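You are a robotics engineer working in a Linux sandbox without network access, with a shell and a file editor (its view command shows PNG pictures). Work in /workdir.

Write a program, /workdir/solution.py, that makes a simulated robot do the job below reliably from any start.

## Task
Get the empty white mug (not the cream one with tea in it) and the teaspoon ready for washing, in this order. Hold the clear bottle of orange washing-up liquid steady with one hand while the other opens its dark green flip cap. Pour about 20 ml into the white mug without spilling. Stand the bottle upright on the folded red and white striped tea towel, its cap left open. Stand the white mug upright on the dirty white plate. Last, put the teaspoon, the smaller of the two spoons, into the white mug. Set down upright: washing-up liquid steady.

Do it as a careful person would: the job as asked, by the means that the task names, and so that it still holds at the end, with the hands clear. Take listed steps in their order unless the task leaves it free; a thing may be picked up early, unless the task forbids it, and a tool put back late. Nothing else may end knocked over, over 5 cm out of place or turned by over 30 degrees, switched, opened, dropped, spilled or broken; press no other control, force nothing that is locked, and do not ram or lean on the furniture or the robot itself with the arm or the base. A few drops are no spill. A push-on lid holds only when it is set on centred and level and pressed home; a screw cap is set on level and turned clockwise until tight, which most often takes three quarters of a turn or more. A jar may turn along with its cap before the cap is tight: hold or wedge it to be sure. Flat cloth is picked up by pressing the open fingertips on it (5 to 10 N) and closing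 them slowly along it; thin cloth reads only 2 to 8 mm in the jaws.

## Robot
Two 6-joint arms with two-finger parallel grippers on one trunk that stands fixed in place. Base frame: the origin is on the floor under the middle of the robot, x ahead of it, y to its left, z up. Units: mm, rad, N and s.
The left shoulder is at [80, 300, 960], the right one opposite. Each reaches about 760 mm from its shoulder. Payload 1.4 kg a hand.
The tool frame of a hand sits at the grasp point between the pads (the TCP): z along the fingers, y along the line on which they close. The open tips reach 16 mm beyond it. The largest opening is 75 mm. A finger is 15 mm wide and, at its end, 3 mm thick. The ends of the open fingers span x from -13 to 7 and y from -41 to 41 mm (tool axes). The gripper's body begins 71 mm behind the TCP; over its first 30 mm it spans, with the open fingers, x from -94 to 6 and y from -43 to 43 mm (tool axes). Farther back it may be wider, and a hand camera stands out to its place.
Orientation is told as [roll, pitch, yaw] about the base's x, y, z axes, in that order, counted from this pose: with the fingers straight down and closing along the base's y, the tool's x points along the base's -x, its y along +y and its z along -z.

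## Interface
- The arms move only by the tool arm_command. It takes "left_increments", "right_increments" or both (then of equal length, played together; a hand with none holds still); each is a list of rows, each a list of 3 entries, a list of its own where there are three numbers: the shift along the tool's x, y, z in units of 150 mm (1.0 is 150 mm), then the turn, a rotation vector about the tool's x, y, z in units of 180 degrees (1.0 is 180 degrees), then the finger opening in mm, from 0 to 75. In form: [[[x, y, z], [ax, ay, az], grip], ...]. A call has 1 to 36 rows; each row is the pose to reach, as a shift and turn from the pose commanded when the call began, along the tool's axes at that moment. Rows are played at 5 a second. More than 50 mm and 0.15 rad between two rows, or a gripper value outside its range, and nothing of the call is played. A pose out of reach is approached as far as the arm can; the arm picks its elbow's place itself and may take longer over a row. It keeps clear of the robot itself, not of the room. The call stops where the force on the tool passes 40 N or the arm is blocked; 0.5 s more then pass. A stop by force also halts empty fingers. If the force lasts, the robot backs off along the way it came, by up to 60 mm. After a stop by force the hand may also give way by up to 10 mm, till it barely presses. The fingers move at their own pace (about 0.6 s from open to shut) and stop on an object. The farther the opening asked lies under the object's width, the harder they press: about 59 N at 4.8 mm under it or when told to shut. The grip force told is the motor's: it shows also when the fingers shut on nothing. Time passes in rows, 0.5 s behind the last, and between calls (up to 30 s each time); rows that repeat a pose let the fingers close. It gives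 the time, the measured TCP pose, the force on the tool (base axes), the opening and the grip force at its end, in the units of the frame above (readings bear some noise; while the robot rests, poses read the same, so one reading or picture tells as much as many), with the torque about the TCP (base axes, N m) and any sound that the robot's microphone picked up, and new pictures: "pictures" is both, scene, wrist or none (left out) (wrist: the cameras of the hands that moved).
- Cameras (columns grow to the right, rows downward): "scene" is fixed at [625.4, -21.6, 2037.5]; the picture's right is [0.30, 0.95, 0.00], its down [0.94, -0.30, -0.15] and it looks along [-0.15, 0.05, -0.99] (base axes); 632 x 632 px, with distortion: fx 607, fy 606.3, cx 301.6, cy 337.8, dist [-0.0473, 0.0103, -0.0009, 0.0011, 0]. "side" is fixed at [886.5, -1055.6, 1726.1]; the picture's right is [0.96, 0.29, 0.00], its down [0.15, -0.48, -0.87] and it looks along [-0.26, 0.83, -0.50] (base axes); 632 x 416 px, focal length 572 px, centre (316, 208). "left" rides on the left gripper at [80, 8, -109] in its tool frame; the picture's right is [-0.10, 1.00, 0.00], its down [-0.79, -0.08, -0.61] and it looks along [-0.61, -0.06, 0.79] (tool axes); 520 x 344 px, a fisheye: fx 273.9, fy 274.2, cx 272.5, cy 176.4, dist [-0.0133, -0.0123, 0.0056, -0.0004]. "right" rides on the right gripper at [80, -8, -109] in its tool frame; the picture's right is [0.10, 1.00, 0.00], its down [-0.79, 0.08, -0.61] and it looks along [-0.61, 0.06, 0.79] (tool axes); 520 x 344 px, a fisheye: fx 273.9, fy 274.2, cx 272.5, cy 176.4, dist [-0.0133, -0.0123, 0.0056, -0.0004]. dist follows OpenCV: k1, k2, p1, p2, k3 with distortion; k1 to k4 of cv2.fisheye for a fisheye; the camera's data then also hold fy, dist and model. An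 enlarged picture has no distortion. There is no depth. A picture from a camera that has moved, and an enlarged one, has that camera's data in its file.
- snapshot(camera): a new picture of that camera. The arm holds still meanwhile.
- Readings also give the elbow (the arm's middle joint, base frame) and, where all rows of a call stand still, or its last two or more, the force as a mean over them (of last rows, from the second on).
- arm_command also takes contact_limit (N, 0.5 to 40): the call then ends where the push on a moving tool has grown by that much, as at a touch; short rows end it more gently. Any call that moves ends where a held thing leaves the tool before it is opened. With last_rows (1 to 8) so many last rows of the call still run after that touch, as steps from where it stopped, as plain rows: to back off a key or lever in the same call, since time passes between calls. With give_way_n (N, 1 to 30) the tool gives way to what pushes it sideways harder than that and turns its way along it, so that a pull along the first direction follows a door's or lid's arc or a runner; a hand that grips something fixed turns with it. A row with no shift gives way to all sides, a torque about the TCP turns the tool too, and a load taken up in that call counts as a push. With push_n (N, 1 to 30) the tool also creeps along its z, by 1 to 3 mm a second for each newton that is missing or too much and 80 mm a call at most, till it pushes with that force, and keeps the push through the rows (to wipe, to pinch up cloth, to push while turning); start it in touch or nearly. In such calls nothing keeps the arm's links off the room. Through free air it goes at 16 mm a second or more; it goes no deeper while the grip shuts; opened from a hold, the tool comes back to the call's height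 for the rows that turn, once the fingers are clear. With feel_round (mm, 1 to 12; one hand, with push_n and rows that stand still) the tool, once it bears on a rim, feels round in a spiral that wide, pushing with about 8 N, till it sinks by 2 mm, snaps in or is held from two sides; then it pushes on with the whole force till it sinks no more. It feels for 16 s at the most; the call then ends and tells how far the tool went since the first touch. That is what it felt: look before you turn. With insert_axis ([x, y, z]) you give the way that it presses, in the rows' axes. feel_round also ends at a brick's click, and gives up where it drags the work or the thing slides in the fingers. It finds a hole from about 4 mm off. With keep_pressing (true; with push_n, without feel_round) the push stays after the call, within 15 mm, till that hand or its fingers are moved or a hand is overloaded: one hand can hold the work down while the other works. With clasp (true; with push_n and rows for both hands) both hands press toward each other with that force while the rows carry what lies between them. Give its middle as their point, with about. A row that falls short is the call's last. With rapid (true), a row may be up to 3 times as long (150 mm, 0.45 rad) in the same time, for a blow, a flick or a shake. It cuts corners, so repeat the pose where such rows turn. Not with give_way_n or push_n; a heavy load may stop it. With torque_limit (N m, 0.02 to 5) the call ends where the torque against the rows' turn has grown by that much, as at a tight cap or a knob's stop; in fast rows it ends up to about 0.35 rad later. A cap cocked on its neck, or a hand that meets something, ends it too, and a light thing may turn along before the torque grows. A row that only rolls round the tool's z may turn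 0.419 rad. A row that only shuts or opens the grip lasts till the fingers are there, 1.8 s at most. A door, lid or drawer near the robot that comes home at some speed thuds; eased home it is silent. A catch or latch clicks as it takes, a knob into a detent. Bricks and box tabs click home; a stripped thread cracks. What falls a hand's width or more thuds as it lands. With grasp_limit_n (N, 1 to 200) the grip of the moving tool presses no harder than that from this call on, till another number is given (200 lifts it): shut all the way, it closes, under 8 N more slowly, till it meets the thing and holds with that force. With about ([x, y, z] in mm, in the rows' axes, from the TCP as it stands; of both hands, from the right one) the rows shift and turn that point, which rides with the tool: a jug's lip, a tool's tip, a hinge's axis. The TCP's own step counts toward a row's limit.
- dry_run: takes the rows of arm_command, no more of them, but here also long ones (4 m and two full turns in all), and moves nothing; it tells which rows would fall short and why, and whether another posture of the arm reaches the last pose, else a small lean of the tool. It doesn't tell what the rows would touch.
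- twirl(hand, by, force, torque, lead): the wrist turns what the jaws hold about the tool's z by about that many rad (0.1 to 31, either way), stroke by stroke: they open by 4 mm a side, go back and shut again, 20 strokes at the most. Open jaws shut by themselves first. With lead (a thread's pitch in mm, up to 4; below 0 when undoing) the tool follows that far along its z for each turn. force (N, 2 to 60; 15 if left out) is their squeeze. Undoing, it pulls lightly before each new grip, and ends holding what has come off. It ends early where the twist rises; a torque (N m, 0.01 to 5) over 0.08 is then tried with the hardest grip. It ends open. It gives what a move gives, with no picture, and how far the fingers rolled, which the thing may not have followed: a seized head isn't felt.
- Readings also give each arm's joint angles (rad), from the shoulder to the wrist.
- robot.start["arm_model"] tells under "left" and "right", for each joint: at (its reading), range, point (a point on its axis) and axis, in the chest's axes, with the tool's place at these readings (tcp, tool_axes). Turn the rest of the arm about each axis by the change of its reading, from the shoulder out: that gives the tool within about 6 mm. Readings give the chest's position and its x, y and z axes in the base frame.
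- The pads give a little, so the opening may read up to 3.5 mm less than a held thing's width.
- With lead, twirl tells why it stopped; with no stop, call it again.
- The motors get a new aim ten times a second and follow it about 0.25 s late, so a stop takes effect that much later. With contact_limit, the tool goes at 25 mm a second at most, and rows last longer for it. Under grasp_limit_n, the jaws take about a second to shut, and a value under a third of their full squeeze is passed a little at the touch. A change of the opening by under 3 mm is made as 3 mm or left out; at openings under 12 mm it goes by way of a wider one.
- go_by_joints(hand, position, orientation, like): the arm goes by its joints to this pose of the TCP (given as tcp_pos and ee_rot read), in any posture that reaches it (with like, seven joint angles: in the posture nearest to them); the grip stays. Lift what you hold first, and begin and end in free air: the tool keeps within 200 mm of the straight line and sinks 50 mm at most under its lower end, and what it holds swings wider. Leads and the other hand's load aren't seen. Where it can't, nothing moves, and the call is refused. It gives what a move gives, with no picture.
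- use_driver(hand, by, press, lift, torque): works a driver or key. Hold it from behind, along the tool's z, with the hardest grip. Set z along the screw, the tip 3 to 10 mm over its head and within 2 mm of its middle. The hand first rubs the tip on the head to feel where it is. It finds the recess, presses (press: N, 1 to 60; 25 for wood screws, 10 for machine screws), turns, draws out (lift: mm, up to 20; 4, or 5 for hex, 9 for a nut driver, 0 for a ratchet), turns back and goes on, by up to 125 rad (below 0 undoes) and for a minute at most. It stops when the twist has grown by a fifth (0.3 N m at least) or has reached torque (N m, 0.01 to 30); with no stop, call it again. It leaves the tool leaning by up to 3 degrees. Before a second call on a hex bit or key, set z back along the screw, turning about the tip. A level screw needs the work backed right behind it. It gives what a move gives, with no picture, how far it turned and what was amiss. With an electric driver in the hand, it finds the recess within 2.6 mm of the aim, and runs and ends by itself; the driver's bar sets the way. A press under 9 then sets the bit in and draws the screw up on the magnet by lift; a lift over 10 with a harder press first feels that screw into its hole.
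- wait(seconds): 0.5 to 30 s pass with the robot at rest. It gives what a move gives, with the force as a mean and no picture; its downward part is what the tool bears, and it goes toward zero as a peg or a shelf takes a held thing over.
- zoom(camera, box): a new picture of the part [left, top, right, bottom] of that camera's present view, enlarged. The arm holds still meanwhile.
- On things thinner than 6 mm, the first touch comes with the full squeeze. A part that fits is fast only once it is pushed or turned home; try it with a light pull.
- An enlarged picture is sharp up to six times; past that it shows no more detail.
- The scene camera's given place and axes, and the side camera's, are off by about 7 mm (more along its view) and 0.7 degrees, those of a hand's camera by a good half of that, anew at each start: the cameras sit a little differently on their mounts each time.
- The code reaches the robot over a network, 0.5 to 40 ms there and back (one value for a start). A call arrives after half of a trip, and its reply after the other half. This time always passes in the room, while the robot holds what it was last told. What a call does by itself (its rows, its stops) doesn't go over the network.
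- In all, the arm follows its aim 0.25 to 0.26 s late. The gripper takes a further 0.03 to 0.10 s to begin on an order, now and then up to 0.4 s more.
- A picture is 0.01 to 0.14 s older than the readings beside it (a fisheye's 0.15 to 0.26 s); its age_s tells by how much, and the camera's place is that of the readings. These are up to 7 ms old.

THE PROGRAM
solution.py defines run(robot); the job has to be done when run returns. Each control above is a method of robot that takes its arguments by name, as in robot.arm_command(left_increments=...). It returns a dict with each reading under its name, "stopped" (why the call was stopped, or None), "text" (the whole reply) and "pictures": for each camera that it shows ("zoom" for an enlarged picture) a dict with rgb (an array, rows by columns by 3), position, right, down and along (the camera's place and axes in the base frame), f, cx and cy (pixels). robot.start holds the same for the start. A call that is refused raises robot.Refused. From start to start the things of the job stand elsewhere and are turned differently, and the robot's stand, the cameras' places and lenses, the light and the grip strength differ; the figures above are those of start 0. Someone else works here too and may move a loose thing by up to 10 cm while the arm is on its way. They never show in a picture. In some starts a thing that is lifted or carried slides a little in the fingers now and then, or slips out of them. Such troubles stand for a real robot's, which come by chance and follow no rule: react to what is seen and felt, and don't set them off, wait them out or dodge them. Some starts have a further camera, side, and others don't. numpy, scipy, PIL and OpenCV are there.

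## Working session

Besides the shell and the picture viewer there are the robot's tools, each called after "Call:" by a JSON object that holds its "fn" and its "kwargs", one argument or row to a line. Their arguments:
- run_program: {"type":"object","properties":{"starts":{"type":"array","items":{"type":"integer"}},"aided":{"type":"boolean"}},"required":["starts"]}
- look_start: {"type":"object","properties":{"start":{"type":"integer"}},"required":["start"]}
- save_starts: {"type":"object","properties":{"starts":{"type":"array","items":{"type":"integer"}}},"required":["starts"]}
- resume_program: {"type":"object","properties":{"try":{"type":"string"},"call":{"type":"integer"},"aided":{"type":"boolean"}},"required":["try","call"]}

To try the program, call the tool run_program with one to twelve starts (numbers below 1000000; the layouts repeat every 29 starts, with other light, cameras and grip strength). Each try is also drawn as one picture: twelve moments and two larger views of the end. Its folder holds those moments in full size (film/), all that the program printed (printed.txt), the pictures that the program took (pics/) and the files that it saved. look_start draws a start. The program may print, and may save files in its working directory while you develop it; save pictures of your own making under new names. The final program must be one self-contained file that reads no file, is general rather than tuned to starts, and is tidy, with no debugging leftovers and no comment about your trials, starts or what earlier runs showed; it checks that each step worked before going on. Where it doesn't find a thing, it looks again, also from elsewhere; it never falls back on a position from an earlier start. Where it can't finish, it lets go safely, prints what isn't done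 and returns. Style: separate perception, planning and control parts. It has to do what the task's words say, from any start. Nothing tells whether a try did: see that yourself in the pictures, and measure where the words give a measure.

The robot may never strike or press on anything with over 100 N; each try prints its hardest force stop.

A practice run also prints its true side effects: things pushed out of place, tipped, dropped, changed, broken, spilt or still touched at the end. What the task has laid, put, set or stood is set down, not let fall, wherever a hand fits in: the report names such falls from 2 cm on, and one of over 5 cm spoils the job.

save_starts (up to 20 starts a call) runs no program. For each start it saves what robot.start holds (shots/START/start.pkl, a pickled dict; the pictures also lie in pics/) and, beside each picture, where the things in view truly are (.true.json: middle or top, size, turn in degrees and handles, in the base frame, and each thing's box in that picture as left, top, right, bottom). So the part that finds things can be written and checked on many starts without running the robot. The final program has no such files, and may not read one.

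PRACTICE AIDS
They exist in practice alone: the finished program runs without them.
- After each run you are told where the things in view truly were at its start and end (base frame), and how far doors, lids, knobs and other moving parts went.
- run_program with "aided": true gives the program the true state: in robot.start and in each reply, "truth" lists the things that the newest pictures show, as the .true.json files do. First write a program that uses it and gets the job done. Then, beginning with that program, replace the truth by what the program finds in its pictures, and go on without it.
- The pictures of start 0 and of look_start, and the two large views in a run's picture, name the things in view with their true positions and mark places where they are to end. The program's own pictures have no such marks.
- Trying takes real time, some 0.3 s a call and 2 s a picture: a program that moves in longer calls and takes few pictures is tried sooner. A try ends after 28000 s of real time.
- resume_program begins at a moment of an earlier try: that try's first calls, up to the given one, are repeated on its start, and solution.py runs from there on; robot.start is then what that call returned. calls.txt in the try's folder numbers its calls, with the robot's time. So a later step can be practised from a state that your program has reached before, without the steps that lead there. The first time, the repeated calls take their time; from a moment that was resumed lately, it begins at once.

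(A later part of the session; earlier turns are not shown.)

Call:
{"fn": "run_program", "kwargs": {
  "starts": [9,31,36,37,38,72,44,75,48,58,59,62],
  "aided": true
}}

```text
start 9: the program ran to its end; ended at 408 s after 305 calls; force stops 0; side effects: none; picture: runs/050_start9/film.png
truly, at the start (base frame, mm): washing-up liquid bottle middle [500.0, 98.0, 1007.0], turned 26.0 degrees; flip lid middle [501.0, 97.0, 1118.0], turned to -0.0 degrees (shut 0.0, open 150.0); mug middle [531.0, 391.0, 947.0], turned 112.0 degrees; folded tea towel middle [770.0, 70.0, 908.0], turned -90.0 degrees; side plate middle [580.0, -70.0, 910.0], turned -90.0 degrees; teaspoon middle [502.0, -249.0, 907.0], turned 150.0 degrees; cutlery drawer middle [659.0, 200.0, 754.0], slid to 0.0 (shut 0.0, open 400.0); tumbler middle [650.0, -520.0, 946.0], turned -90.0 degrees; food cupboard door middle [474.0, -301.0, 503.0], turned to 0.0 degrees (shut 0.0, open 100.0); utensil drawer middle [658.0, 200.0, 600.0], slid to 0.0 (shut 0.0, open 400.0); mug middle [790.0, -320.0, 947.0], turned -125.0 degrees; spoon middle [805.0, 385.0, 909.0], turned -16.0 degrees
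truly, at the end (base frame, mm): washing-up liquid bottle middle [776.0, 62.0, 1023.0], turned 157.0 degrees; flip lid middle [765.0, 36.0, 1135.0], turned to 150.0 degrees (shut 0.0, open 150.0); mug middle [573.0, -64.0, 954.0], turned 111.0 degrees; folded tea towel middle [771.0, 69.0, 908.0], turned -90.0 degrees; side plate middle [580.0, -70.0, 910.0], turned -90.0 degrees; teaspoon middle [597.0, -68.0, 977.0], turned -134.0 degrees
truly, parts that move: flip lid turns from 0 (shut) to 150 (open) degrees: -0 at the start, -0 to 150 on the way, 150 at the end; cutlery drawer slides from 0 (shut) to 400 (open) mm: 0 at the start, 0 to 0 on the way, 0 at the end; food cupboard door turns from 0 (shut) to 100 (open) degrees: 0 at the start, 0 to 0 on the way, 0 at the end; utensil drawer slides from 0 (shut) to 400 (open) mm: 0 at the start, 0 to 0 on the way, 0 at the end; kettle lid turns from 0 (shut) to 82 (open) degrees: -0 at the start, -0 to -0 on the way, -0 at the end; kettle switch turns from 0 (shut) to 14 (open) degrees: 0 at the start, 0 to 0 on the way, 0 at the end
[214] TROUBLE the fingers missed the spoon
Looking again, as the fingers missed the spoon.
[258] TROUBLE the spoon has slipped
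Looking again, as the spoon has slipped.

start 31: the program ran to its end; ended at 274 s after 217 calls; force stops 0; side effects: none; picture: runs/050_start31/film.png
truly, at the start (base frame, mm): washing-up liquid bottle middle [455.0, 171.0, 1007.0], turned 75.0 degrees; flip lid middle [456.0, 171.0, 1118.0], turned to -0.0 degrees (shut 0.0, open 150.0); mug middle [612.0, 261.0, 947.0], turned 20.0 degrees; folded tea towel middle [720.0, 70.0, 908.0], turned -90.0 degrees; side plate middle [530.0, -70.0, 910.0], turned -90.0 degrees; teaspoon middle [550.0, -269.0, 907.0], turned 155.0 degrees; cutlery drawer middle [609.0, 200.0, 754.0], slid to 0.0 (shut 0.0, open 400.0); tumbler middle [600.0, -520.0, 946.0], turned -90.0 degrees; food cupboard door middle [424.0, -301.0, 503.0], turned to 0.0 degrees (shut 0.0, open 100.0); utensil drawer middle [608.0, 200.0, 600.0], slid to 0.0 (shut 0.0, open 400.0); mug middle [740.0, -320.0, 947.0], turned -125.0 degrees
truly, at the end (base frame, mm): washing-up liquid bottle middle [702.0, 57.0, 1023.0], turned 31.0 degrees; flip lid middle [688.0, 79.0, 1139.0], turned to 134.8 degrees (shut 0.0, open 150.0); mug middle [543.0, -65.0, 954.0], turned 20.0 degrees; folded tea towel middle [723.0, 71.0, 908.0], turned -90.0 degrees; side plate middle [530.0, -70.0, 910.0], turned -90.0 degrees; teaspoon middle [541.0, -58.0, 976.0], turned -137.0 degrees; tumbler middle [600.0, -520.0, 946.0], turned -90.0 degrees
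truly, parts that move: flip lid turns from 0 (shut) to 150 (open) degrees: -0 at the start, -0 to 134.8 on the way, 134.8 at the end; cutlery drawer slides from 0 (shut) to 400 (open) mm: 0 at the start, 0 to 0 on the way, 0 at the end; food cupboard door turns from 0 (shut) to 100 (open) degrees: 0 at the start, 0 to 0 on the way, 0 at the end; utensil drawer slides from 0 (shut) to 400 (open) mm: 0 at the start, 0 to 0 on the way, 0 at the end; kettle lid turns from 0 (shut) to 82 (open) degrees: -0 at the start, -0 to -0 on the way, -0 at the end; kettle switch turns from 0 (shut) to 14 (open) degrees: 0 at the start, 0 to 0 on the way, 0 at the end

start 36: the program ran to its end; ended at 967 s after 712 calls; force stops 0; side effects: none; picture: runs/050_start36/film.png
truly, at the start (base frame, mm): washing-up liquid bottle middle [470.0, 174.0, 1007.0], turned -61.0 degrees; flip lid middle [469.0, 173.0, 1118.0], turned to -0.0 degrees (shut 0.0, open 150.0); mug middle [437.0, 323.0, 947.0], turned 106.0 degrees; folded tea towel middle [780.0, 116.0, 908.0], turned 69.0 degrees; side plate middle [530.0, -20.0, 910.0], turned -90.0 degrees; teaspoon middle [497.0, -281.0, 907.0], turned -3.0 degrees; cutlery drawer middle [609.0, 250.0, 754.0], slid to 0.0 (shut 0.0, open 400.0); tumbler middle [600.0, -470.0, 946.0], turned -90.0 degrees; food cupboard door middle [424.0, -251.0, 503.0], turned to 0.0 degrees (shut 0.0, open 100.0); utensil drawer middle [608.0, 250.0, 600.0], slid to 0.0 (shut 0.0, open 400.0); mug middle [740.0, -270.0, 947.0], turned -125.0 degrees
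truly, at the end (base frame, mm): washing-up liquid bottle middle [776.0, 118.0, 1023.0], turned -16.0 degrees; flip lid middle [783.0, 145.0, 1135.0], turned to 150.0 degrees (shut 0.0, open 150.0); mug middle [523.0, 6.0, 954.0], turned 107.0 degrees; folded tea towel middle [785.0, 115.0, 908.0], turned 68.0 degrees; side plate middle [530.0, -20.0, 910.0], turned -90.0 degrees; teaspoon middle [513.0, -28.0, 977.0], turned 20.0 degrees; tumbler middle [600.0, -470.0, 946.0], turned -90.0 degrees
truly, parts that move: flip lid turns from 0 (shut) to 150 (open) degrees: -0 at the start, -0 to 150 on the way, 150 at the end; cutlery drawer slides from 0 (shut) to 400 (open) mm: 0 at the start, 0 to 0 on the way, 0 at the end; food cupboard door turns from 0 (shut) to 100 (open) degrees: 0 at the start, 0 to 0 on the way, 0 at the end; utensil drawer slides from 0 (shut) to 400 (open) mm: 0 at the start, 0 to 0 on the way, 0 at the end; kettle lid turns from 0 (shut) to 82 (open) degrees: -0 at the start, -0 to -0 on the way, -0 at the end; kettle switch turns from 0 (shut) to 14 (open) degrees: 0 at the start, 0 to 0 on the way, 0 at the end
[265] TROUBLE the lid is not to be seen
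Looking again, as the lid is not to be seen.
[272] NOTSEEN bottle (471,-177,900,-103) 0.26 lid 29 [ 478 -175 1007] y83.0 t0
[280] NOTSEEN bottle (470,-177,900,-97) 0.29 lid 29 [ 478 -175 1007] y83.0 t0
[335] TROUBLE the lid is not to be seen
Looking again, as the lid is not to be seen.

start 37: the program ran to its end; ended at 255 s after 212 calls; force stops 0; side effects: none; picture: runs/050_start37/film.png
truly, at the start (base frame, mm): washing-up liquid bottle middle [440.0, 146.0, 1007.0], turned -30.0 degrees; flip lid middle [439.0, 145.0, 1118.0], turned to -0.0 degrees (shut 0.0, open 150.0); mug middle [463.0, 447.0, 947.0], turned 102.0 degrees; folded tea towel middle [683.0, 62.0, 908.0], turned -134.0 degrees; side plate middle [446.0, -65.0, 910.0], turned -178.0 degrees; teaspoon middle [501.0, -285.0, 907.0], turned 23.0 degrees; cutlery drawer middle [559.0, 200.0, 754.0], slid to 0.0 (shut 0.0, open 400.0); tumbler middle [550.0, -520.0, 946.0], turned -90.0 degrees; food cupboard door middle [374.0, -301.0, 503.0], turned to 0.0 degrees (shut 0.0, open 100.0); mug middle [690.0, -320.0, 947.0], turned -125.0 degrees; utensil drawer middle [558.0, 200.0, 600.0], slid to 0.0 (shut 0.0, open 400.0); spoon middle [705.0, 385.0, 909.0], turned -16.0 degrees; mug middle [730.0, -160.0, 947.0], turned -70.0 degrees
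truly, at the end (base frame, mm): washing-up liquid bottle middle [684.0, 65.0, 1023.0], turned 12.0 degrees; flip lid middle [679.0, 93.0, 1135.0], turned to 150.0 degrees (shut 0.0, open 150.0); mug middle [441.0, -51.0, 954.0], turned 96.0 degrees; folded tea towel middle [686.0, 61.0, 908.0], turned -134.0 degrees; side plate middle [446.0, -65.0, 910.0], turned -178.0 degrees; teaspoon middle [440.0, -43.0, 980.0], turned -91.0 degrees; tumbler middle [550.0, -520.0, 946.0], turned -90.0 degrees; mug middle [690.0, -320.0, 947.0], turned -125.0 degrees
truly, parts that move: flip lid turns from 0 (shut) to 150 (open) degrees: -0 at the start, -0 to 150 on the way, 150 at the end; cutlery drawer slides from 0 (shut) to 400 (open) mm: 0 at the start, 0 to 0 on the way, 0 at the end; food cupboard door turns from 0 (shut) to 100 (open) degrees: 0 at the start, 0 to 0 on the way, 0 at the end; utensil drawer slides from 0 (shut) to 400 (open) mm: 0 at the start, 0 to 0 on the way, 0 at the end; kettle switch turns from 0 (shut) to 14 (open) degrees: 0 at the start, 0 to 0 on the way, 0 at the end; kettle lid turns from 0 (shut) to 82 (open) degrees: -0 at the start, -0 to -0 on the way, -0 at the end

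start 38: the program ran to its end; ended at 304 s after 249 calls; force stops 0; side effects: none; picture: runs/050_start38/film.png
truly, at the start (base frame, mm): washing-up liquid bottle middle [500.0, 98.0, 1007.0], turned 26.0 degrees; flip lid middle [501.0, 97.0, 1118.0], turned to -0.0 degrees (shut 0.0, open 150.0); mug middle [531.0, 391.0, 947.0], turned 112.0 degrees; folded tea towel middle [770.0, 70.0, 908.0], turned -90.0 degrees; side plate middle [580.0, -70.0, 910.0], turned -90.0 degrees; teaspoon middle [502.0, -249.0, 907.0], turned 150.0 degrees; cutlery drawer middle [659.0, 200.0, 754.0], slid to 0.0 (shut 0.0, open 400.0); tumbler middle [650.0, -520.0, 946.0], turned -90.0 degrees; food cupboard door middle [474.0, -301.0, 503.0], turned to 0.0 degrees (shut 0.0, open 100.0); utensil drawer middle [658.0, 200.0, 600.0], slid to 0.0 (shut 0.0, open 400.0); mug middle [790.0, -320.0, 947.0], turned -125.0 degrees; spoon middle [805.0, 385.0, 909.0], turned -16.0 degrees
truly, at the end (base frame, mm): washing-up liquid bottle middle [765.0, 68.0, 1023.0], turned 160.0 degrees; flip lid middle [756.0, 42.0, 1135.0], turned to 150.0 degrees (shut 0.0, open 150.0); mug middle [568.0, -61.0, 954.0], turned 115.0 degrees; folded tea towel middle [771.0, 70.0, 908.0], turned -90.0 degrees; side plate middle [580.0, -70.0, 910.0], turned -90.0 degrees; teaspoon middle [593.0, -60.0, 979.0], turned -122.0 degrees
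truly, parts that move: flip lid turns from 0 (shut) to 150 (open) degrees: -0 at the start, -0 to 150 on the way, 150 at the end; cutlery drawer slides from 0 (shut) to 400 (open) mm: 0 at the start, 0 to 0 on the way, 0 at the end; food cupboard door turns from 0 (shut) to 100 (open) degrees: 0 at the start, 0 to 0 on the way, 0 at the end; utensil drawer slides from 0 (shut) to 400 (open) mm: 0 at the start, 0 to 0 on the way, 0 at the end; kettle lid turns from 0 (shut) to 82 (open) degrees: -0 at the start, -0 to -0 on the way, -0 at the end; kettle switch turns from 0 (shut) to 14 (open) degrees: 0 at the start, 0 to 0 on the way, 0 at the end

start 72: the program ran to its end; ended at 277 s after 224 calls; force stops 0; side effects: none; picture: runs/050_start72/film.png
truly, at the start (base frame, mm): washing-up liquid bottle middle [520.0, -44.0, 1007.0], turned -134.0 degrees; flip lid middle [519.0, -43.0, 1118.0], turned to -0.0 degrees (shut 0.0, open 150.0); mug middle [485.0, 294.0, 947.0], turned -163.0 degrees; folded tea towel middle [777.0, -106.0, 908.0], turned -33.0 degrees; side plate middle [530.0, -220.0, 910.0], turned -90.0 degrees; teaspoon middle [467.0, -366.0, 907.0], turned 173.0 degrees; cutlery drawer middle [609.0, 50.0, 754.0], slid to 0.0 (shut 0.0, open 400.0); food cupboard door middle [424.0, -451.0, 503.0], turned to 0.0 degrees (shut 0.0, open 100.0)
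truly, at the end (base frame, mm): washing-up liquid bottle middle [763.0, -110.0, 1023.0], turned -162.0 degrees; flip lid middle [771.0, -137.0, 1135.0], turned to 148.1 degrees (shut 0.0, open 150.0); mug middle [505.0, -213.0, 954.0], turned 146.0 degrees; folded tea towel middle [778.0, -105.0, 908.0], turned -33.0 degrees; side plate middle [530.0, -220.0, 910.0], turned -90.0 degrees; teaspoon middle [538.0, -225.0, 975.0], turned 180.0 degrees
truly, parts that move: flip lid turns from 0 (shut) to 150 (open) degrees: -0 at the start, -0 to 148.1 on the way, 148.1 at the end; cutlery drawer slides from 0 (shut) to 400 (open) mm: 0 at the start, 0 to 0 on the way, 0 at the end; food cupboard door turns from 0 (shut) to 100 (open) degrees: 0 at the start, 0 to 0 on the way, 0 at the end; utensil drawer slides from 0 (shut) to 400 (open) mm: 0 at the start, 0 to 0 on the way, 0 at the end; kettle lid turns from 0 (shut) to 82 (open) degrees: -0 at the start, -0 to -0 on the way, -0 at the end; kettle switch turns from 0 (shut) to 14 (open) degrees: 0 at the start, 0 to 0 on the way, 0 at the end

start 44: the program ran to its end; ended at 325 s after 267 calls; force stops 0; side effects: none; picture: runs/050_start44/film.png
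truly, at the start (base frame, mm): washing-up liquid bottle middle [541.0, 88.0, 1007.0], turned -1.0 degrees; flip lid middle [541.0, 87.0, 1118.0], turned to -0.0 degrees (shut 0.0, open 150.0); mug middle [482.0, 236.0, 947.0], turned 34.0 degrees; folded tea towel middle [788.0, 59.0, 908.0], turned -140.0 degrees; side plate middle [530.0, -70.0, 910.0], turned -90.0 degrees; teaspoon middle [559.0, -358.0, 907.0], turned 149.0 degrees; cutlery drawer middle [609.0, 200.0, 754.0], slid to 0.0 (shut 0.0, open 400.0); tumbler middle [600.0, -520.0, 946.0], turned -90.0 degrees; food cupboard door middle [424.0, -301.0, 503.0], turned to 0.0 degrees (shut 0.0, open 100.0); utensil drawer middle [608.0, 200.0, 600.0], slid to 0.0 (shut 0.0, open 400.0); mug middle [740.0, -320.0, 947.0], turned -125.0 degrees
truly, at the end (base frame, mm): washing-up liquid bottle middle [771.0, 58.0, 1023.0], turned -15.0 degrees; flip lid middle [778.0, 85.0, 1137.0], turned to 142.2 degrees (shut 0.0, open 150.0); mug middle [542.0, -57.0, 954.0], turned 37.0 degrees; folded tea towel middle [789.0, 59.0, 908.0], turned -140.0 degrees; side plate middle [530.0, -70.0, 910.0], turned -90.0 degrees; teaspoon middle [550.0, -69.0, 978.0], turned 174.0 degrees; tumbler middle [600.0, -520.0, 946.0], turned -90.0 degrees
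truly, parts that move: flip lid turns from 0 (shut) to 150 (open) degrees: -0 at the start, -0 to 142.2 on the way, 142.2 at the end; cutlery drawer slides from 0 (shut) to 400 (open) mm: 0 at the start, 0 to 0 on the way, 0 at the end; food cupboard door turns from 0 (shut) to 100 (open) degrees: 0 at the start, 0 to 0 on the way, 0 at the end; utensil drawer slides from 0 (shut) to 400 (open) mm: 0 at the start, 0 to 0 on the way, 0 at the end; kettle lid turns from 0 (shut) to 82 (open) degrees: -0 at the start, -0 to -0 on the way, -0 at the end; kettle switch turns from 0 (shut) to 14 (open) degrees: 0 at the start, 0 to 0 on the way, 0 at the end

start 75: the program ran to its end; ended at 343 s after 269 calls; force stops 0; side effects: none; picture: runs/050_start75/film.png
truly, at the start (base frame, mm): washing-up liquid bottle middle [486.0, 53.0, 1007.0], turned 41.0 degrees; flip lid middle [487.0, 52.0, 1118.0], turned to -0.0 degrees (shut 0.0, open 150.0); mug middle [497.0, 259.0, 947.0], turned -37.0 degrees; folded tea towel middle [755.0, -103.0, 908.0], turned -38.0 degrees; side plate middle [480.0, -183.0, 910.0], turned 85.0 degrees; teaspoon middle [573.0, -458.0, 907.0], turned 99.0 degrees; cutlery drawer middle [609.0, 50.0, 754.0], slid to 0.0 (shut 0.0, open 400.0); food cupboard door middle [424.0, -451.0, 503.0], turned to 0.0 degrees (shut 0.0, open 100.0)
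truly, at the end (base frame, mm): washing-up liquid bottle middle [758.0, -101.0, 1023.0], turned 34.0 degrees; flip lid middle [743.0, -78.0, 1136.0], turned to 145.5 degrees (shut 0.0, open 150.0); mug middle [486.0, -189.0, 954.0], turned -31.0 degrees; folded tea towel middle [757.0, -102.0, 908.0], turned -38.0 degrees; side plate middle [480.0, -183.0, 910.0], turned 85.0 degrees; teaspoon middle [493.0, -185.0, 978.0], turned 180.0 degrees
truly, parts that move: flip lid turns from 0 (shut) to 150 (open) degrees: -0 at the start, -0 to 145.5 on the way, 145.5 at the end; cutlery drawer slides from 0 (shut) to 400 (open) mm: 0 at the start, 0 to 0 on the way, 0 at the end; food cupboard door turns from 0 (shut) to 100 (open) degrees: 0 at the start, 0 to 0 on the way, 0 at the end; utensil drawer slides from 0 (shut) to 400 (open) mm: 0 at the start, 0 to 0 on the way, 0 at the end; kettle lid turns from 0 (shut) to 82 (open) degrees: -0 at the start, -0 to -0 on the way, -0 at the end; kettle switch turns from 0 (shut) to 14 (open) degrees: 0 at the start, 0 to 0 on the way, 0 at the end
[225] TROUBLE the fingers missed the spoon
Looking again, as the fingers missed the spoon.

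start 48: the program ran to its end; ended at 299 s after 247 calls; force stops 0; side effects: none; picture: runs/050_start48/film.png
truly, at the start (base frame, mm): washing-up liquid bottle middle [560.0, 196.0, 1007.0], turned 38.0 degrees; flip lid middle [561.0, 195.0, 1118.0], turned to -0.0 degrees (shut 0.0, open 150.0); mug middle [503.0, 405.0, 947.0], turned 166.0 degrees; folded tea towel middle [764.0, 24.0, 908.0], turned -99.0 degrees; side plate middle [497.0, -120.0, 910.0], turned -119.0 degrees; teaspoon middle [549.0, -367.0, 907.0], turned -84.0 degrees; cutlery drawer middle [609.0, 150.0, 754.0], slid to 0.0 (shut 0.0, open 400.0); tumbler middle [600.0, -570.0, 946.0], turned -90.0 degrees; food cupboard door middle [424.0, -351.0, 503.0], turned to 0.0 degrees (shut 0.0, open 100.0); utensil drawer middle [608.0, 150.0, 600.0], slid to 0.0 (shut 0.0, open 400.0); mug middle [740.0, -370.0, 947.0], turned -125.0 degrees
truly, at the end (base frame, mm): washing-up liquid bottle middle [750.0, 34.0, 1023.0], turned -17.0 degrees; flip lid middle [758.0, 60.0, 1137.0], turned to 141.6 degrees (shut 0.0, open 150.0); mug middle [471.0, -119.0, 954.0], turned 163.0 degrees; folded tea towel middle [767.0, 22.0, 908.0], turned -99.0 degrees; side plate middle [497.0, -120.0, 910.0], turned -119.0 degrees; teaspoon middle [500.0, -104.0, 978.0], turned -137.0 degrees
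truly, parts that move: flip lid turns from 0 (shut) to 150 (open) degrees: -0 at the start, -0 to 141.6 on the way, 141.6 at the end; cutlery drawer slides from 0 (shut) to 400 (open) mm: 0 at the start, 0 to 0 on the way, 0 at the end; food cupboard door turns from 0 (shut) to 100 (open) degrees: 0 at the start, 0 to 0 on the way, 0 at the end; utensil drawer slides from 0 (shut) to 400 (open) mm: 0 at the start, 0 to 0 on the way, 0 at the end; kettle switch turns from 0 (shut) to 14 (open) degrees: 0 at the start, 0 to 0 on the way, 0 at the end; kettle lid turns from 0 (shut) to 82 (open) degrees: -0 at the start, -0 to -0 on the way, -0 at the end

start 58: the program ran to its end; ended at 291 s after 230 calls; force stops 0; side effects: none; picture: runs/050_start58/film.png
truly, at the start (base frame, mm): washing-up liquid bottle middle [597.0, 171.0, 1007.0], turned -101.0 degrees; flip lid middle [596.0, 171.0, 1118.0], turned to -0.0 degrees (shut 0.0, open 150.0); mug middle [479.0, 218.0, 947.0], turned 23.0 degrees; folded tea towel middle [761.0, 1.0, 908.0], turned 43.0 degrees; side plate middle [517.0, -78.0, 910.0], turned 10.0 degrees; teaspoon middle [453.0, -276.0, 907.0], turned -167.0 degrees; cutlery drawer middle [609.0, 150.0, 754.0], slid to 0.0 (shut 0.0, open 400.0); tumbler middle [600.0, -570.0, 946.0], turned -90.0 degrees; food cupboard door middle [424.0, -351.0, 503.0], turned to 0.0 degrees (shut 0.0, open 100.0); utensil drawer middle [608.0, 150.0, 600.0], slid to 0.0 (shut 0.0, open 400.0); mug middle [740.0, -370.0, 947.0], turned -125.0 degrees
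truly, at the end (base frame, mm): washing-up liquid bottle middle [744.0, -6.0, 1023.0], turned -152.0 degrees; flip lid middle [757.0, -31.0, 1136.0], turned to 144.6 degrees (shut 0.0, open 150.0); mug middle [540.0, -67.0, 954.0], turned 23.0 degrees; folded tea towel middle [763.0, 2.0, 908.0], turned 43.0 degrees; side plate middle [516.0, -78.0, 910.0], turned 10.0 degrees; teaspoon middle [542.0, -75.0, 975.0], turned 179.0 degrees
truly, parts that move: flip lid turns from 0 (shut) to 150 (open) degrees: -0 at the start, -0 to 144.6 on the way, 144.6 at the end; cutlery drawer slides from 0 (shut) to 400 (open) mm: 0 at the start, 0 to 0 on the way, 0 at the end; food cupboard door turns from 0 (shut) to 100 (open) degrees: 0 at the start, 0 to 0 on the way, 0 at the end; utensil drawer slides from 0 (shut) to 400 (open) mm: 0 at the start, 0 to 0 on the way, 0 at the end; kettle switch turns from 0 (shut) to 14 (open) degrees: 0 at the start, 0 to 0 on the way, 0 at the end; kettle lid turns from 0 (shut) to 82 (open) degrees: -0 at the start, -0 to -0 on the way, -0 at the end

start 59: the program ran to its end; ended at 437 s after 336 calls; force stops 0; side effects: none; picture: runs/050_start59/film.png
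truly, at the start (base frame, mm): washing-up liquid bottle middle [552.0, 100.0, 1007.0], turned 33.0 degrees; flip lid middle [553.0, 99.0, 1118.0], turned to -0.0 degrees (shut 0.0, open 150.0); mug middle [584.0, 368.0, 947.0], turned 82.0 degrees; folded tea towel middle [723.0, -13.0, 908.0], turned -165.0 degrees; side plate middle [500.0, -108.0, 910.0], turned 88.0 degrees; teaspoon middle [582.0, -306.0, 907.0], turned -173.0 degrees; cutlery drawer middle [609.0, 150.0, 754.0], slid to 0.0 (shut 0.0, open 400.0); tumbler middle [600.0, -570.0, 946.0], turned -90.0 degrees; food cupboard door middle [424.0, -351.0, 503.0], turned to 0.0 degrees (shut 0.0, open 100.0); utensil drawer middle [608.0, 150.0, 600.0], slid to 0.0 (shut 0.0, open 400.0)
truly, at the end (base frame, mm): washing-up liquid bottle middle [719.0, -12.0, 1023.0], turned 152.0 degrees; flip lid middle [706.0, -36.0, 1136.0], turned to 144.1 degrees (shut 0.0, open 150.0); mug middle [496.0, -92.0, 954.0], turned 67.0 degrees; folded tea towel middle [727.0, -15.0, 908.0], turned -164.0 degrees; side plate middle [500.0, -108.0, 910.0], turned 88.0 degrees; teaspoon middle [500.0, -108.0, 973.0], turned -165.0 degrees
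truly, parts that move: flip lid turns from 0 (shut) to 150 (open) degrees: -0 at the start, -0 to 144.1 on the way, 144.1 at the end; cutlery drawer slides from 0 (shut) to 400 (open) mm: 0 at the start, 0 to 0 on the way, 0 at the end; food cupboard door turns from 0 (shut) to 100 (open) degrees: 0 at the start, 0 to 0 on the way, 0 at the end; utensil drawer slides from 0 (shut) to 400 (open) mm: 0 at the start, 0 to 0 on the way, 0 at the end; kettle lid turns from 0 (shut) to 82 (open) degrees: -0 at the start, -0 to -0 on the way, -0 at the end; kettle switch turns from 0 (shut) to 14 (open) degrees: 0 at the start, 0 to 0 on the way, 0 at the end
[37] TROUBLE the bottle has slipped
Looking again, as the bottle has slipped.
[256] TROUBLE the spoon has slipped
Looking again, as the spoon has slipped.

start 62: the program ran to its end; ended at 357 s after 277 calls; force stops 0; side effects: none; picture: runs/050_start62/film.png
truly, at the start (base frame, mm): washing-up liquid bottle middle [531.0, 158.0, 1007.0], turned 2.0 degrees; flip lid middle [531.0, 157.0, 1118.0], turned to -0.0 degrees (shut 0.0, open 150.0); mug middle [545.0, 373.0, 947.0], turned -22.0 degrees; folded tea towel middle [763.0, 23.0, 908.0], turned 99.0 degrees; side plate middle [497.0, -109.0, 910.0], turned 167.0 degrees; teaspoon middle [476.0, -344.0, 907.0], turned 144.0 degrees; cutlery drawer middle [609.0, 150.0, 754.0], slid to 0.0 (shut 0.0, open 400.0); tumbler middle [600.0, -570.0, 946.0], turned -90.0 degrees; food cupboard door middle [424.0, -351.0, 503.0], turned to 0.0 degrees (shut 0.0, open 100.0); utensil drawer middle [608.0, 150.0, 600.0], slid to 0.0 (shut 0.0, open 400.0); mug middle [740.0, -370.0, 947.0], turned -125.0 degrees
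truly, at the end (base frame, mm): washing-up liquid bottle middle [754.0, 40.0, 1023.0], turned -15.0 degrees; flip lid middle [761.0, 67.0, 1136.0], turned to 145.5 degrees (shut 0.0, open 150.0); mug middle [519.0, -110.0, 954.0], turned -24.0 degrees; folded tea towel middle [768.0, 21.0, 908.0], turned 99.0 degrees; side plate middle [497.0, -109.0, 910.0], turned 167.0 degrees; teaspoon middle [521.0, -108.0, 976.0], turned -174.0 degrees
truly, parts that move: flip lid turns from 0 (shut) to 150 (open) degrees: -0 at the start, -0 to 145.5 on the way, 145.5 at the end; cutlery drawer slides from 0 (shut) to 400 (open) mm: 0 at the start, 0 to 0 on the way, 0 at the end; food cupboard door turns from 0 (shut) to 100 (open) degrees: 0 at the start, 0 to 0 on the way, 0 at the end; utensil drawer slides from 0 (shut) to 400 (open) mm: 0 at the start, 0 to 0 on the way, 0 at the end; kettle lid turns from 0 (shut) to 82 (open) degrees: -0 at the start, -0 to -0 on the way, -0 at the end; kettle switch turns from 0 (shut) to 14 (open) degrees: 0 at the start, 0 to 0 on the way, 0 at the end
[189] TROUBLE the right hand does not see the spoon where it was
Looking again, as the right hand does not see the spoon where it was.
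[228] TROUBLE the spoon has slipped
Looking again, as the spoon has slipped.
```

```bash
cd /workdir; cut -c1-130 runs/050_start36/said.txt | sed -n '7,75p'; for r in 9 75 59 62; do echo == $r; grep -E "spoon" runs/050_start$r/said.txt | cut -c1-130; done
```

```text
[34 60s] gripped right bottle NECK y89 p0 gap 32.1 miss [-1.7 -0.7 -1. ]
[39 64s] lifted bottle w 2.5 z 935.0 gap 32.0
[53 75s] set bottle (478,160,900,-135) miss [6.  0.  1.2]
[59 84s] note bottle (480,163,899,-137) 0.71 lid 0 [ 484  167 1007] y-136.0 t0
[77 112s] gripped right bottle  y41 p0 gap 45.7 miss [ 1.5  0.2 -0.2]
[83 117s] lifted bottle w 2.6 z 930.0 gap 45.7
[96 127s] set bottle (496,142,900,-82) miss [ 2.3  0.7 -4.7]
[100 132s] sight left bottle 0.40 [-4.   0.5  1.5] [ 0.5 -1.3 -0.6] sd [5.7 5.1 4.8] chi 1
[111 150s] pinch 28.7
[118 169s] lid 132
[122 174s] lifted bottle w 2.7 z 930.0 gap 45.6
[138 186s] set bottle (574,130,900,-177) miss [ 0.3  5.  -4.4]
[144 196s] note bottle (575,131,899,-176) 0.69 lid 132 [ 581  135 1007] y-176.0 t0
[160 218s] gripped left bottle  y2 p0 gap 45.6 miss [ 0.7 -1.2 -0.1]
[165 222s] lifted bottle w 2.5 z 934.0 gap 45.6
[169 224s] confirm mug 96 0.73/0.73
[179 232s] watch 0.47 [-1.5 -0.3  1.2] [-4.  -1.5 -0.1]
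[188 244s] tint 1.29 n203
[195 249s] confirm towel 41 0.57/0.48
[206 258s] set bottle (770,108,916,164) miss [ 4.3 -3.   3.7]
[211 266s] note towel (776,114,900,70) 0.81  
[212 266s] note bottle (766,105,916,-15) 0.65 lid 100 [ 773  109 1023] y165.0 t0
[230 296s] gripped left bottle  y-15 p0 gap 45.6 miss [-0.9  1.6  0.2]
[237 301s] lifted bottle w 2.4 z 956.0 gap 45.6
[252 313s] set bottle (472,-176,900,-98) miss [ 3.3 -0.8  2.3]
[256 318s] sight right bottle 0.40 [-1.2 -2.8  1.8] [-0.9 -1.3 -0.6] sd [5.5 5.9 5. ] chi 2
[265 332s] TROUBLE the lid is not to be seen
[272 342s] NOTSEEN bottle (471,-177,900,-103) 0.26 lid 29 [ 478 -175 1007] y83.0 t0
[277 350s] note bottle (470,-174,899,-63) 0.47 lid 59 [ 478 -175 1007] y83.0 t0
[280 354s] NOTSEEN bottle (470,-177,900,-97) 0.29 lid 29 [ 478 -175 1007] y83.0 t0
[295 379s] sight left bottle 0.33 [-0.2  2.7 -0.6] [-1.5  3.4  2.9] sd [8.7 6.  5.1] chi 4
[298 382s] sight left bottle 0.45 [ 4.1 20.4 -1.5] [ 0.4 -2.5  3.3] sd [5.2 5.3 4.1] chi 21
[305 394s] gripped left bottle  y-73 p5 gap 48.5 miss [0.3 0.5 0.1]
[311 398s] lifted bottle w 2.6 z 930.0 gap 48.5
[320 405s] set bottle (442,-182,900,-93) miss [3.  0.2 1.2]
[324 409s] sight right bottle 0.32 [ -0.4 -10.2  -2.1] [-4.7 -4.8  3.9] sd [4.8 5.8 6. ] chi 15
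[335 423s] TROUBLE the lid is not to be seen
[342 433s] note bottle (435,-181,899,53) 0.45 lid 0 [ 440 -182 1007] y55.0 t0
[367 474s] gripped right bottle  y43 p0 gap 46.1 miss [-0.6  1.2  0.4]
[385 507s] pinch 33.0
[391 521s] pinch 28.7
[398 540s] lid 143
[403 545s] lifted bottle w 2.5 z 931.0 gap 45.7
[420 559s] set bottle (568,142,900,17) miss [ 3.  -1.5  0.6]
[426 568s] note bottle (567,138,899,14) 0.64 lid 132 [ 573  141 1007] y15.0 t0
[442 593s] gripped left bottle  y15 p0 gap 45.7 miss [-0.5  0.   0.8]
[447 597s] lifted bottle w 2.4 z 934.0 gap 45.7
[452 601s] confirm towel 38 0.33/0.34
[460 607s] set bottle (768,117,916,-12) miss [ 3.2 -5.   4. ]
[465 616s] note towel (774,108,900,70) 0.81  
[466 616s] note bottle (763,117,916,167) 0.66 lid 100 [ 770  121 1023] y-12.0 t0
[485 648s] gripped left bottle  y-11 p0 gap 45.6 miss [ 0.1  1.3 -0.2]
[491 653s] lifted bottle w 2.6 z 949.0 gap 45.6
[506 665s] set bottle (448,190,900,140) miss [ 3.1 -0.6 -4.4]
[522 693s] lid 80
[526 700s] sight right bottle 0.40 [3.3 0.2 0.9] [-0.1 -1.2 -1.8] sd [5.  4.5 4.3] chi 2
[539 726s] lid 80
[543 733s] sight right bottle 0.40 [0.9 2.3 1.5] [ 0.2 -0.1 -1.6] sd [5.  4.5 4.3] chi 1
[554 754s] lid 80
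[567 777s] lid 80
[571 784s] sight right bottle 0.37 [-3.   0.1 -1.8] [0.1 0.8 0.3] sd [5.  4.5 4.3] chi 1
[579 796s] lid 80
[592 818s] lid 80
[597 827s] note bottle (444,186,899,-40) 0.62 lid 132 [ 448  190 1007] y-40.0 t0
[619 858s] gripped left bottle  y-40 p0 gap 45.6 miss [-0.7 -0.1  1.6]
[623 861s] lifted bottle w 2.5 z 935.0 gap 45.6
[633 869s] confirm towel 42 0.55/0.47
[640 875s] set bottle (771,108,916,-15) miss [ 0.9 -0.3  5.9]
[645 884s] note towel (778,114,900,70) 0.79  
== 9
[10 10s] note spoon (510,-266,899,149) 0.66  [ 502 -249  907] y150.0 t0
[214 283s] TROUBLE the fingers missed the spoon
[223 290s] note spoon (504,-281,899,169) 0.67  [ 496 -264  907] y172.0 t18
[255 340s] gripped right spoon  y-30 p85 gap 6.1 miss [27.1 -9.1  2.9]
[258 344s] TROUBLE the spoon has slipped
[266 350s] note spoon (525,-283,899,169) 0.69  [ 517 -265  907] y169.0 t0
[293 389s] gripped right spoon  y-11 p70 gap 7.6 miss [-2.1 -4.2  8.3]
[294 391s] lifted spoon w 0.0 z 934.0 gap 7.6
== 75
[9 9s] note spoon (564,-475,900,99) 0.72  [ 573 -458  907] y99.0 t0
[188 232s] gripped right spoon  y-60 p61 gap 5.4 miss [-1.4  0.2 -1.3]
[189 233s] lifted spoon w 0.0 z 933.0 gap 5.4
[196 240s] set spoon (484,-386,900,127) miss [0.2 1.9 0.8]
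[209 247s] note spoon (483,-388,899,126) 0.56  [ 491 -370  907] y126.0 t13
[225 277s] TROUBLE the fingers missed the spoon
[232 284s] note spoon (461,-405,899,138) 0.69  [ 472 -388  907] y138.0 t0
[256 320s] gripped right spoon  y-45 p79 gap 7.4 miss [ 2.3 -6.6  1.6]
[257 322s] lifted spoon w 0.0 z 930.0 gap 7.4
== 59
[9 9s] note spoon (582,-282,900,-173) 0.68  [ 582 -306  907] y-173.0 t0
[253 323s] gripped right spoon  y7 p61 gap 5.3 miss [-1.5  2.5  4. ]
[256 326s] TROUBLE the spoon has slipped
[264 332s] note spoon (584,-288,900,-169) 0.63  [ 584 -310  907] y-171.0 t13
[289 373s] gripped right spoon  y13 p62 gap 5.4 miss [-0.9  5.5  0.7]
[291 375s] lifted spoon w 0.0 z 930.0 gap 5.4
[298 383s] set spoon (490,-314,900,161) miss [ 2.1 -0.7 -1.3]
[306 389s] note spoon (486,-312,900,164) 0.62  [ 487 -334  907] y164.0 t18
[322 413s] gripped right spoon  y-13 p77 gap 6.8 miss [-1.2  0.4 -1.5]
[323 415s] lifted spoon w 0.0 z 935.0 gap 1.6
== 62
[9 9s] note spoon (485,-353,900,144) 0.61  [ 476 -344  907] y144.0 t0
[189 234s] TROUBLE the right hand does not see the spoon where it was
[189 234s] sight right spoon 0.06 [ 4.6  1.3 -0.3] [ 0.2 -0.5 -1. ] sd [5.  4.7 3.6] chi 2
[199 240s] note spoon (510,-409,900,146) 0.56  [ 500 -401  907] y144.0 t13
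[225 279s] gripped right spoon  y-33 p70 gap 7.2 miss [-2.1 -2.2  1.5]
[228 282s] TROUBLE the spoon has slipped
[235 288s] note spoon (509,-414,899,146) 0.64  [ 499 -406  907] y146.0 t0
[264 334s] gripped right spoon  y-33 p69 gap 7.2 miss [-2.5 -2.5  7.4]
[265 336s] lifted spoon w 0.0 z 931.0 gap 7.2
```

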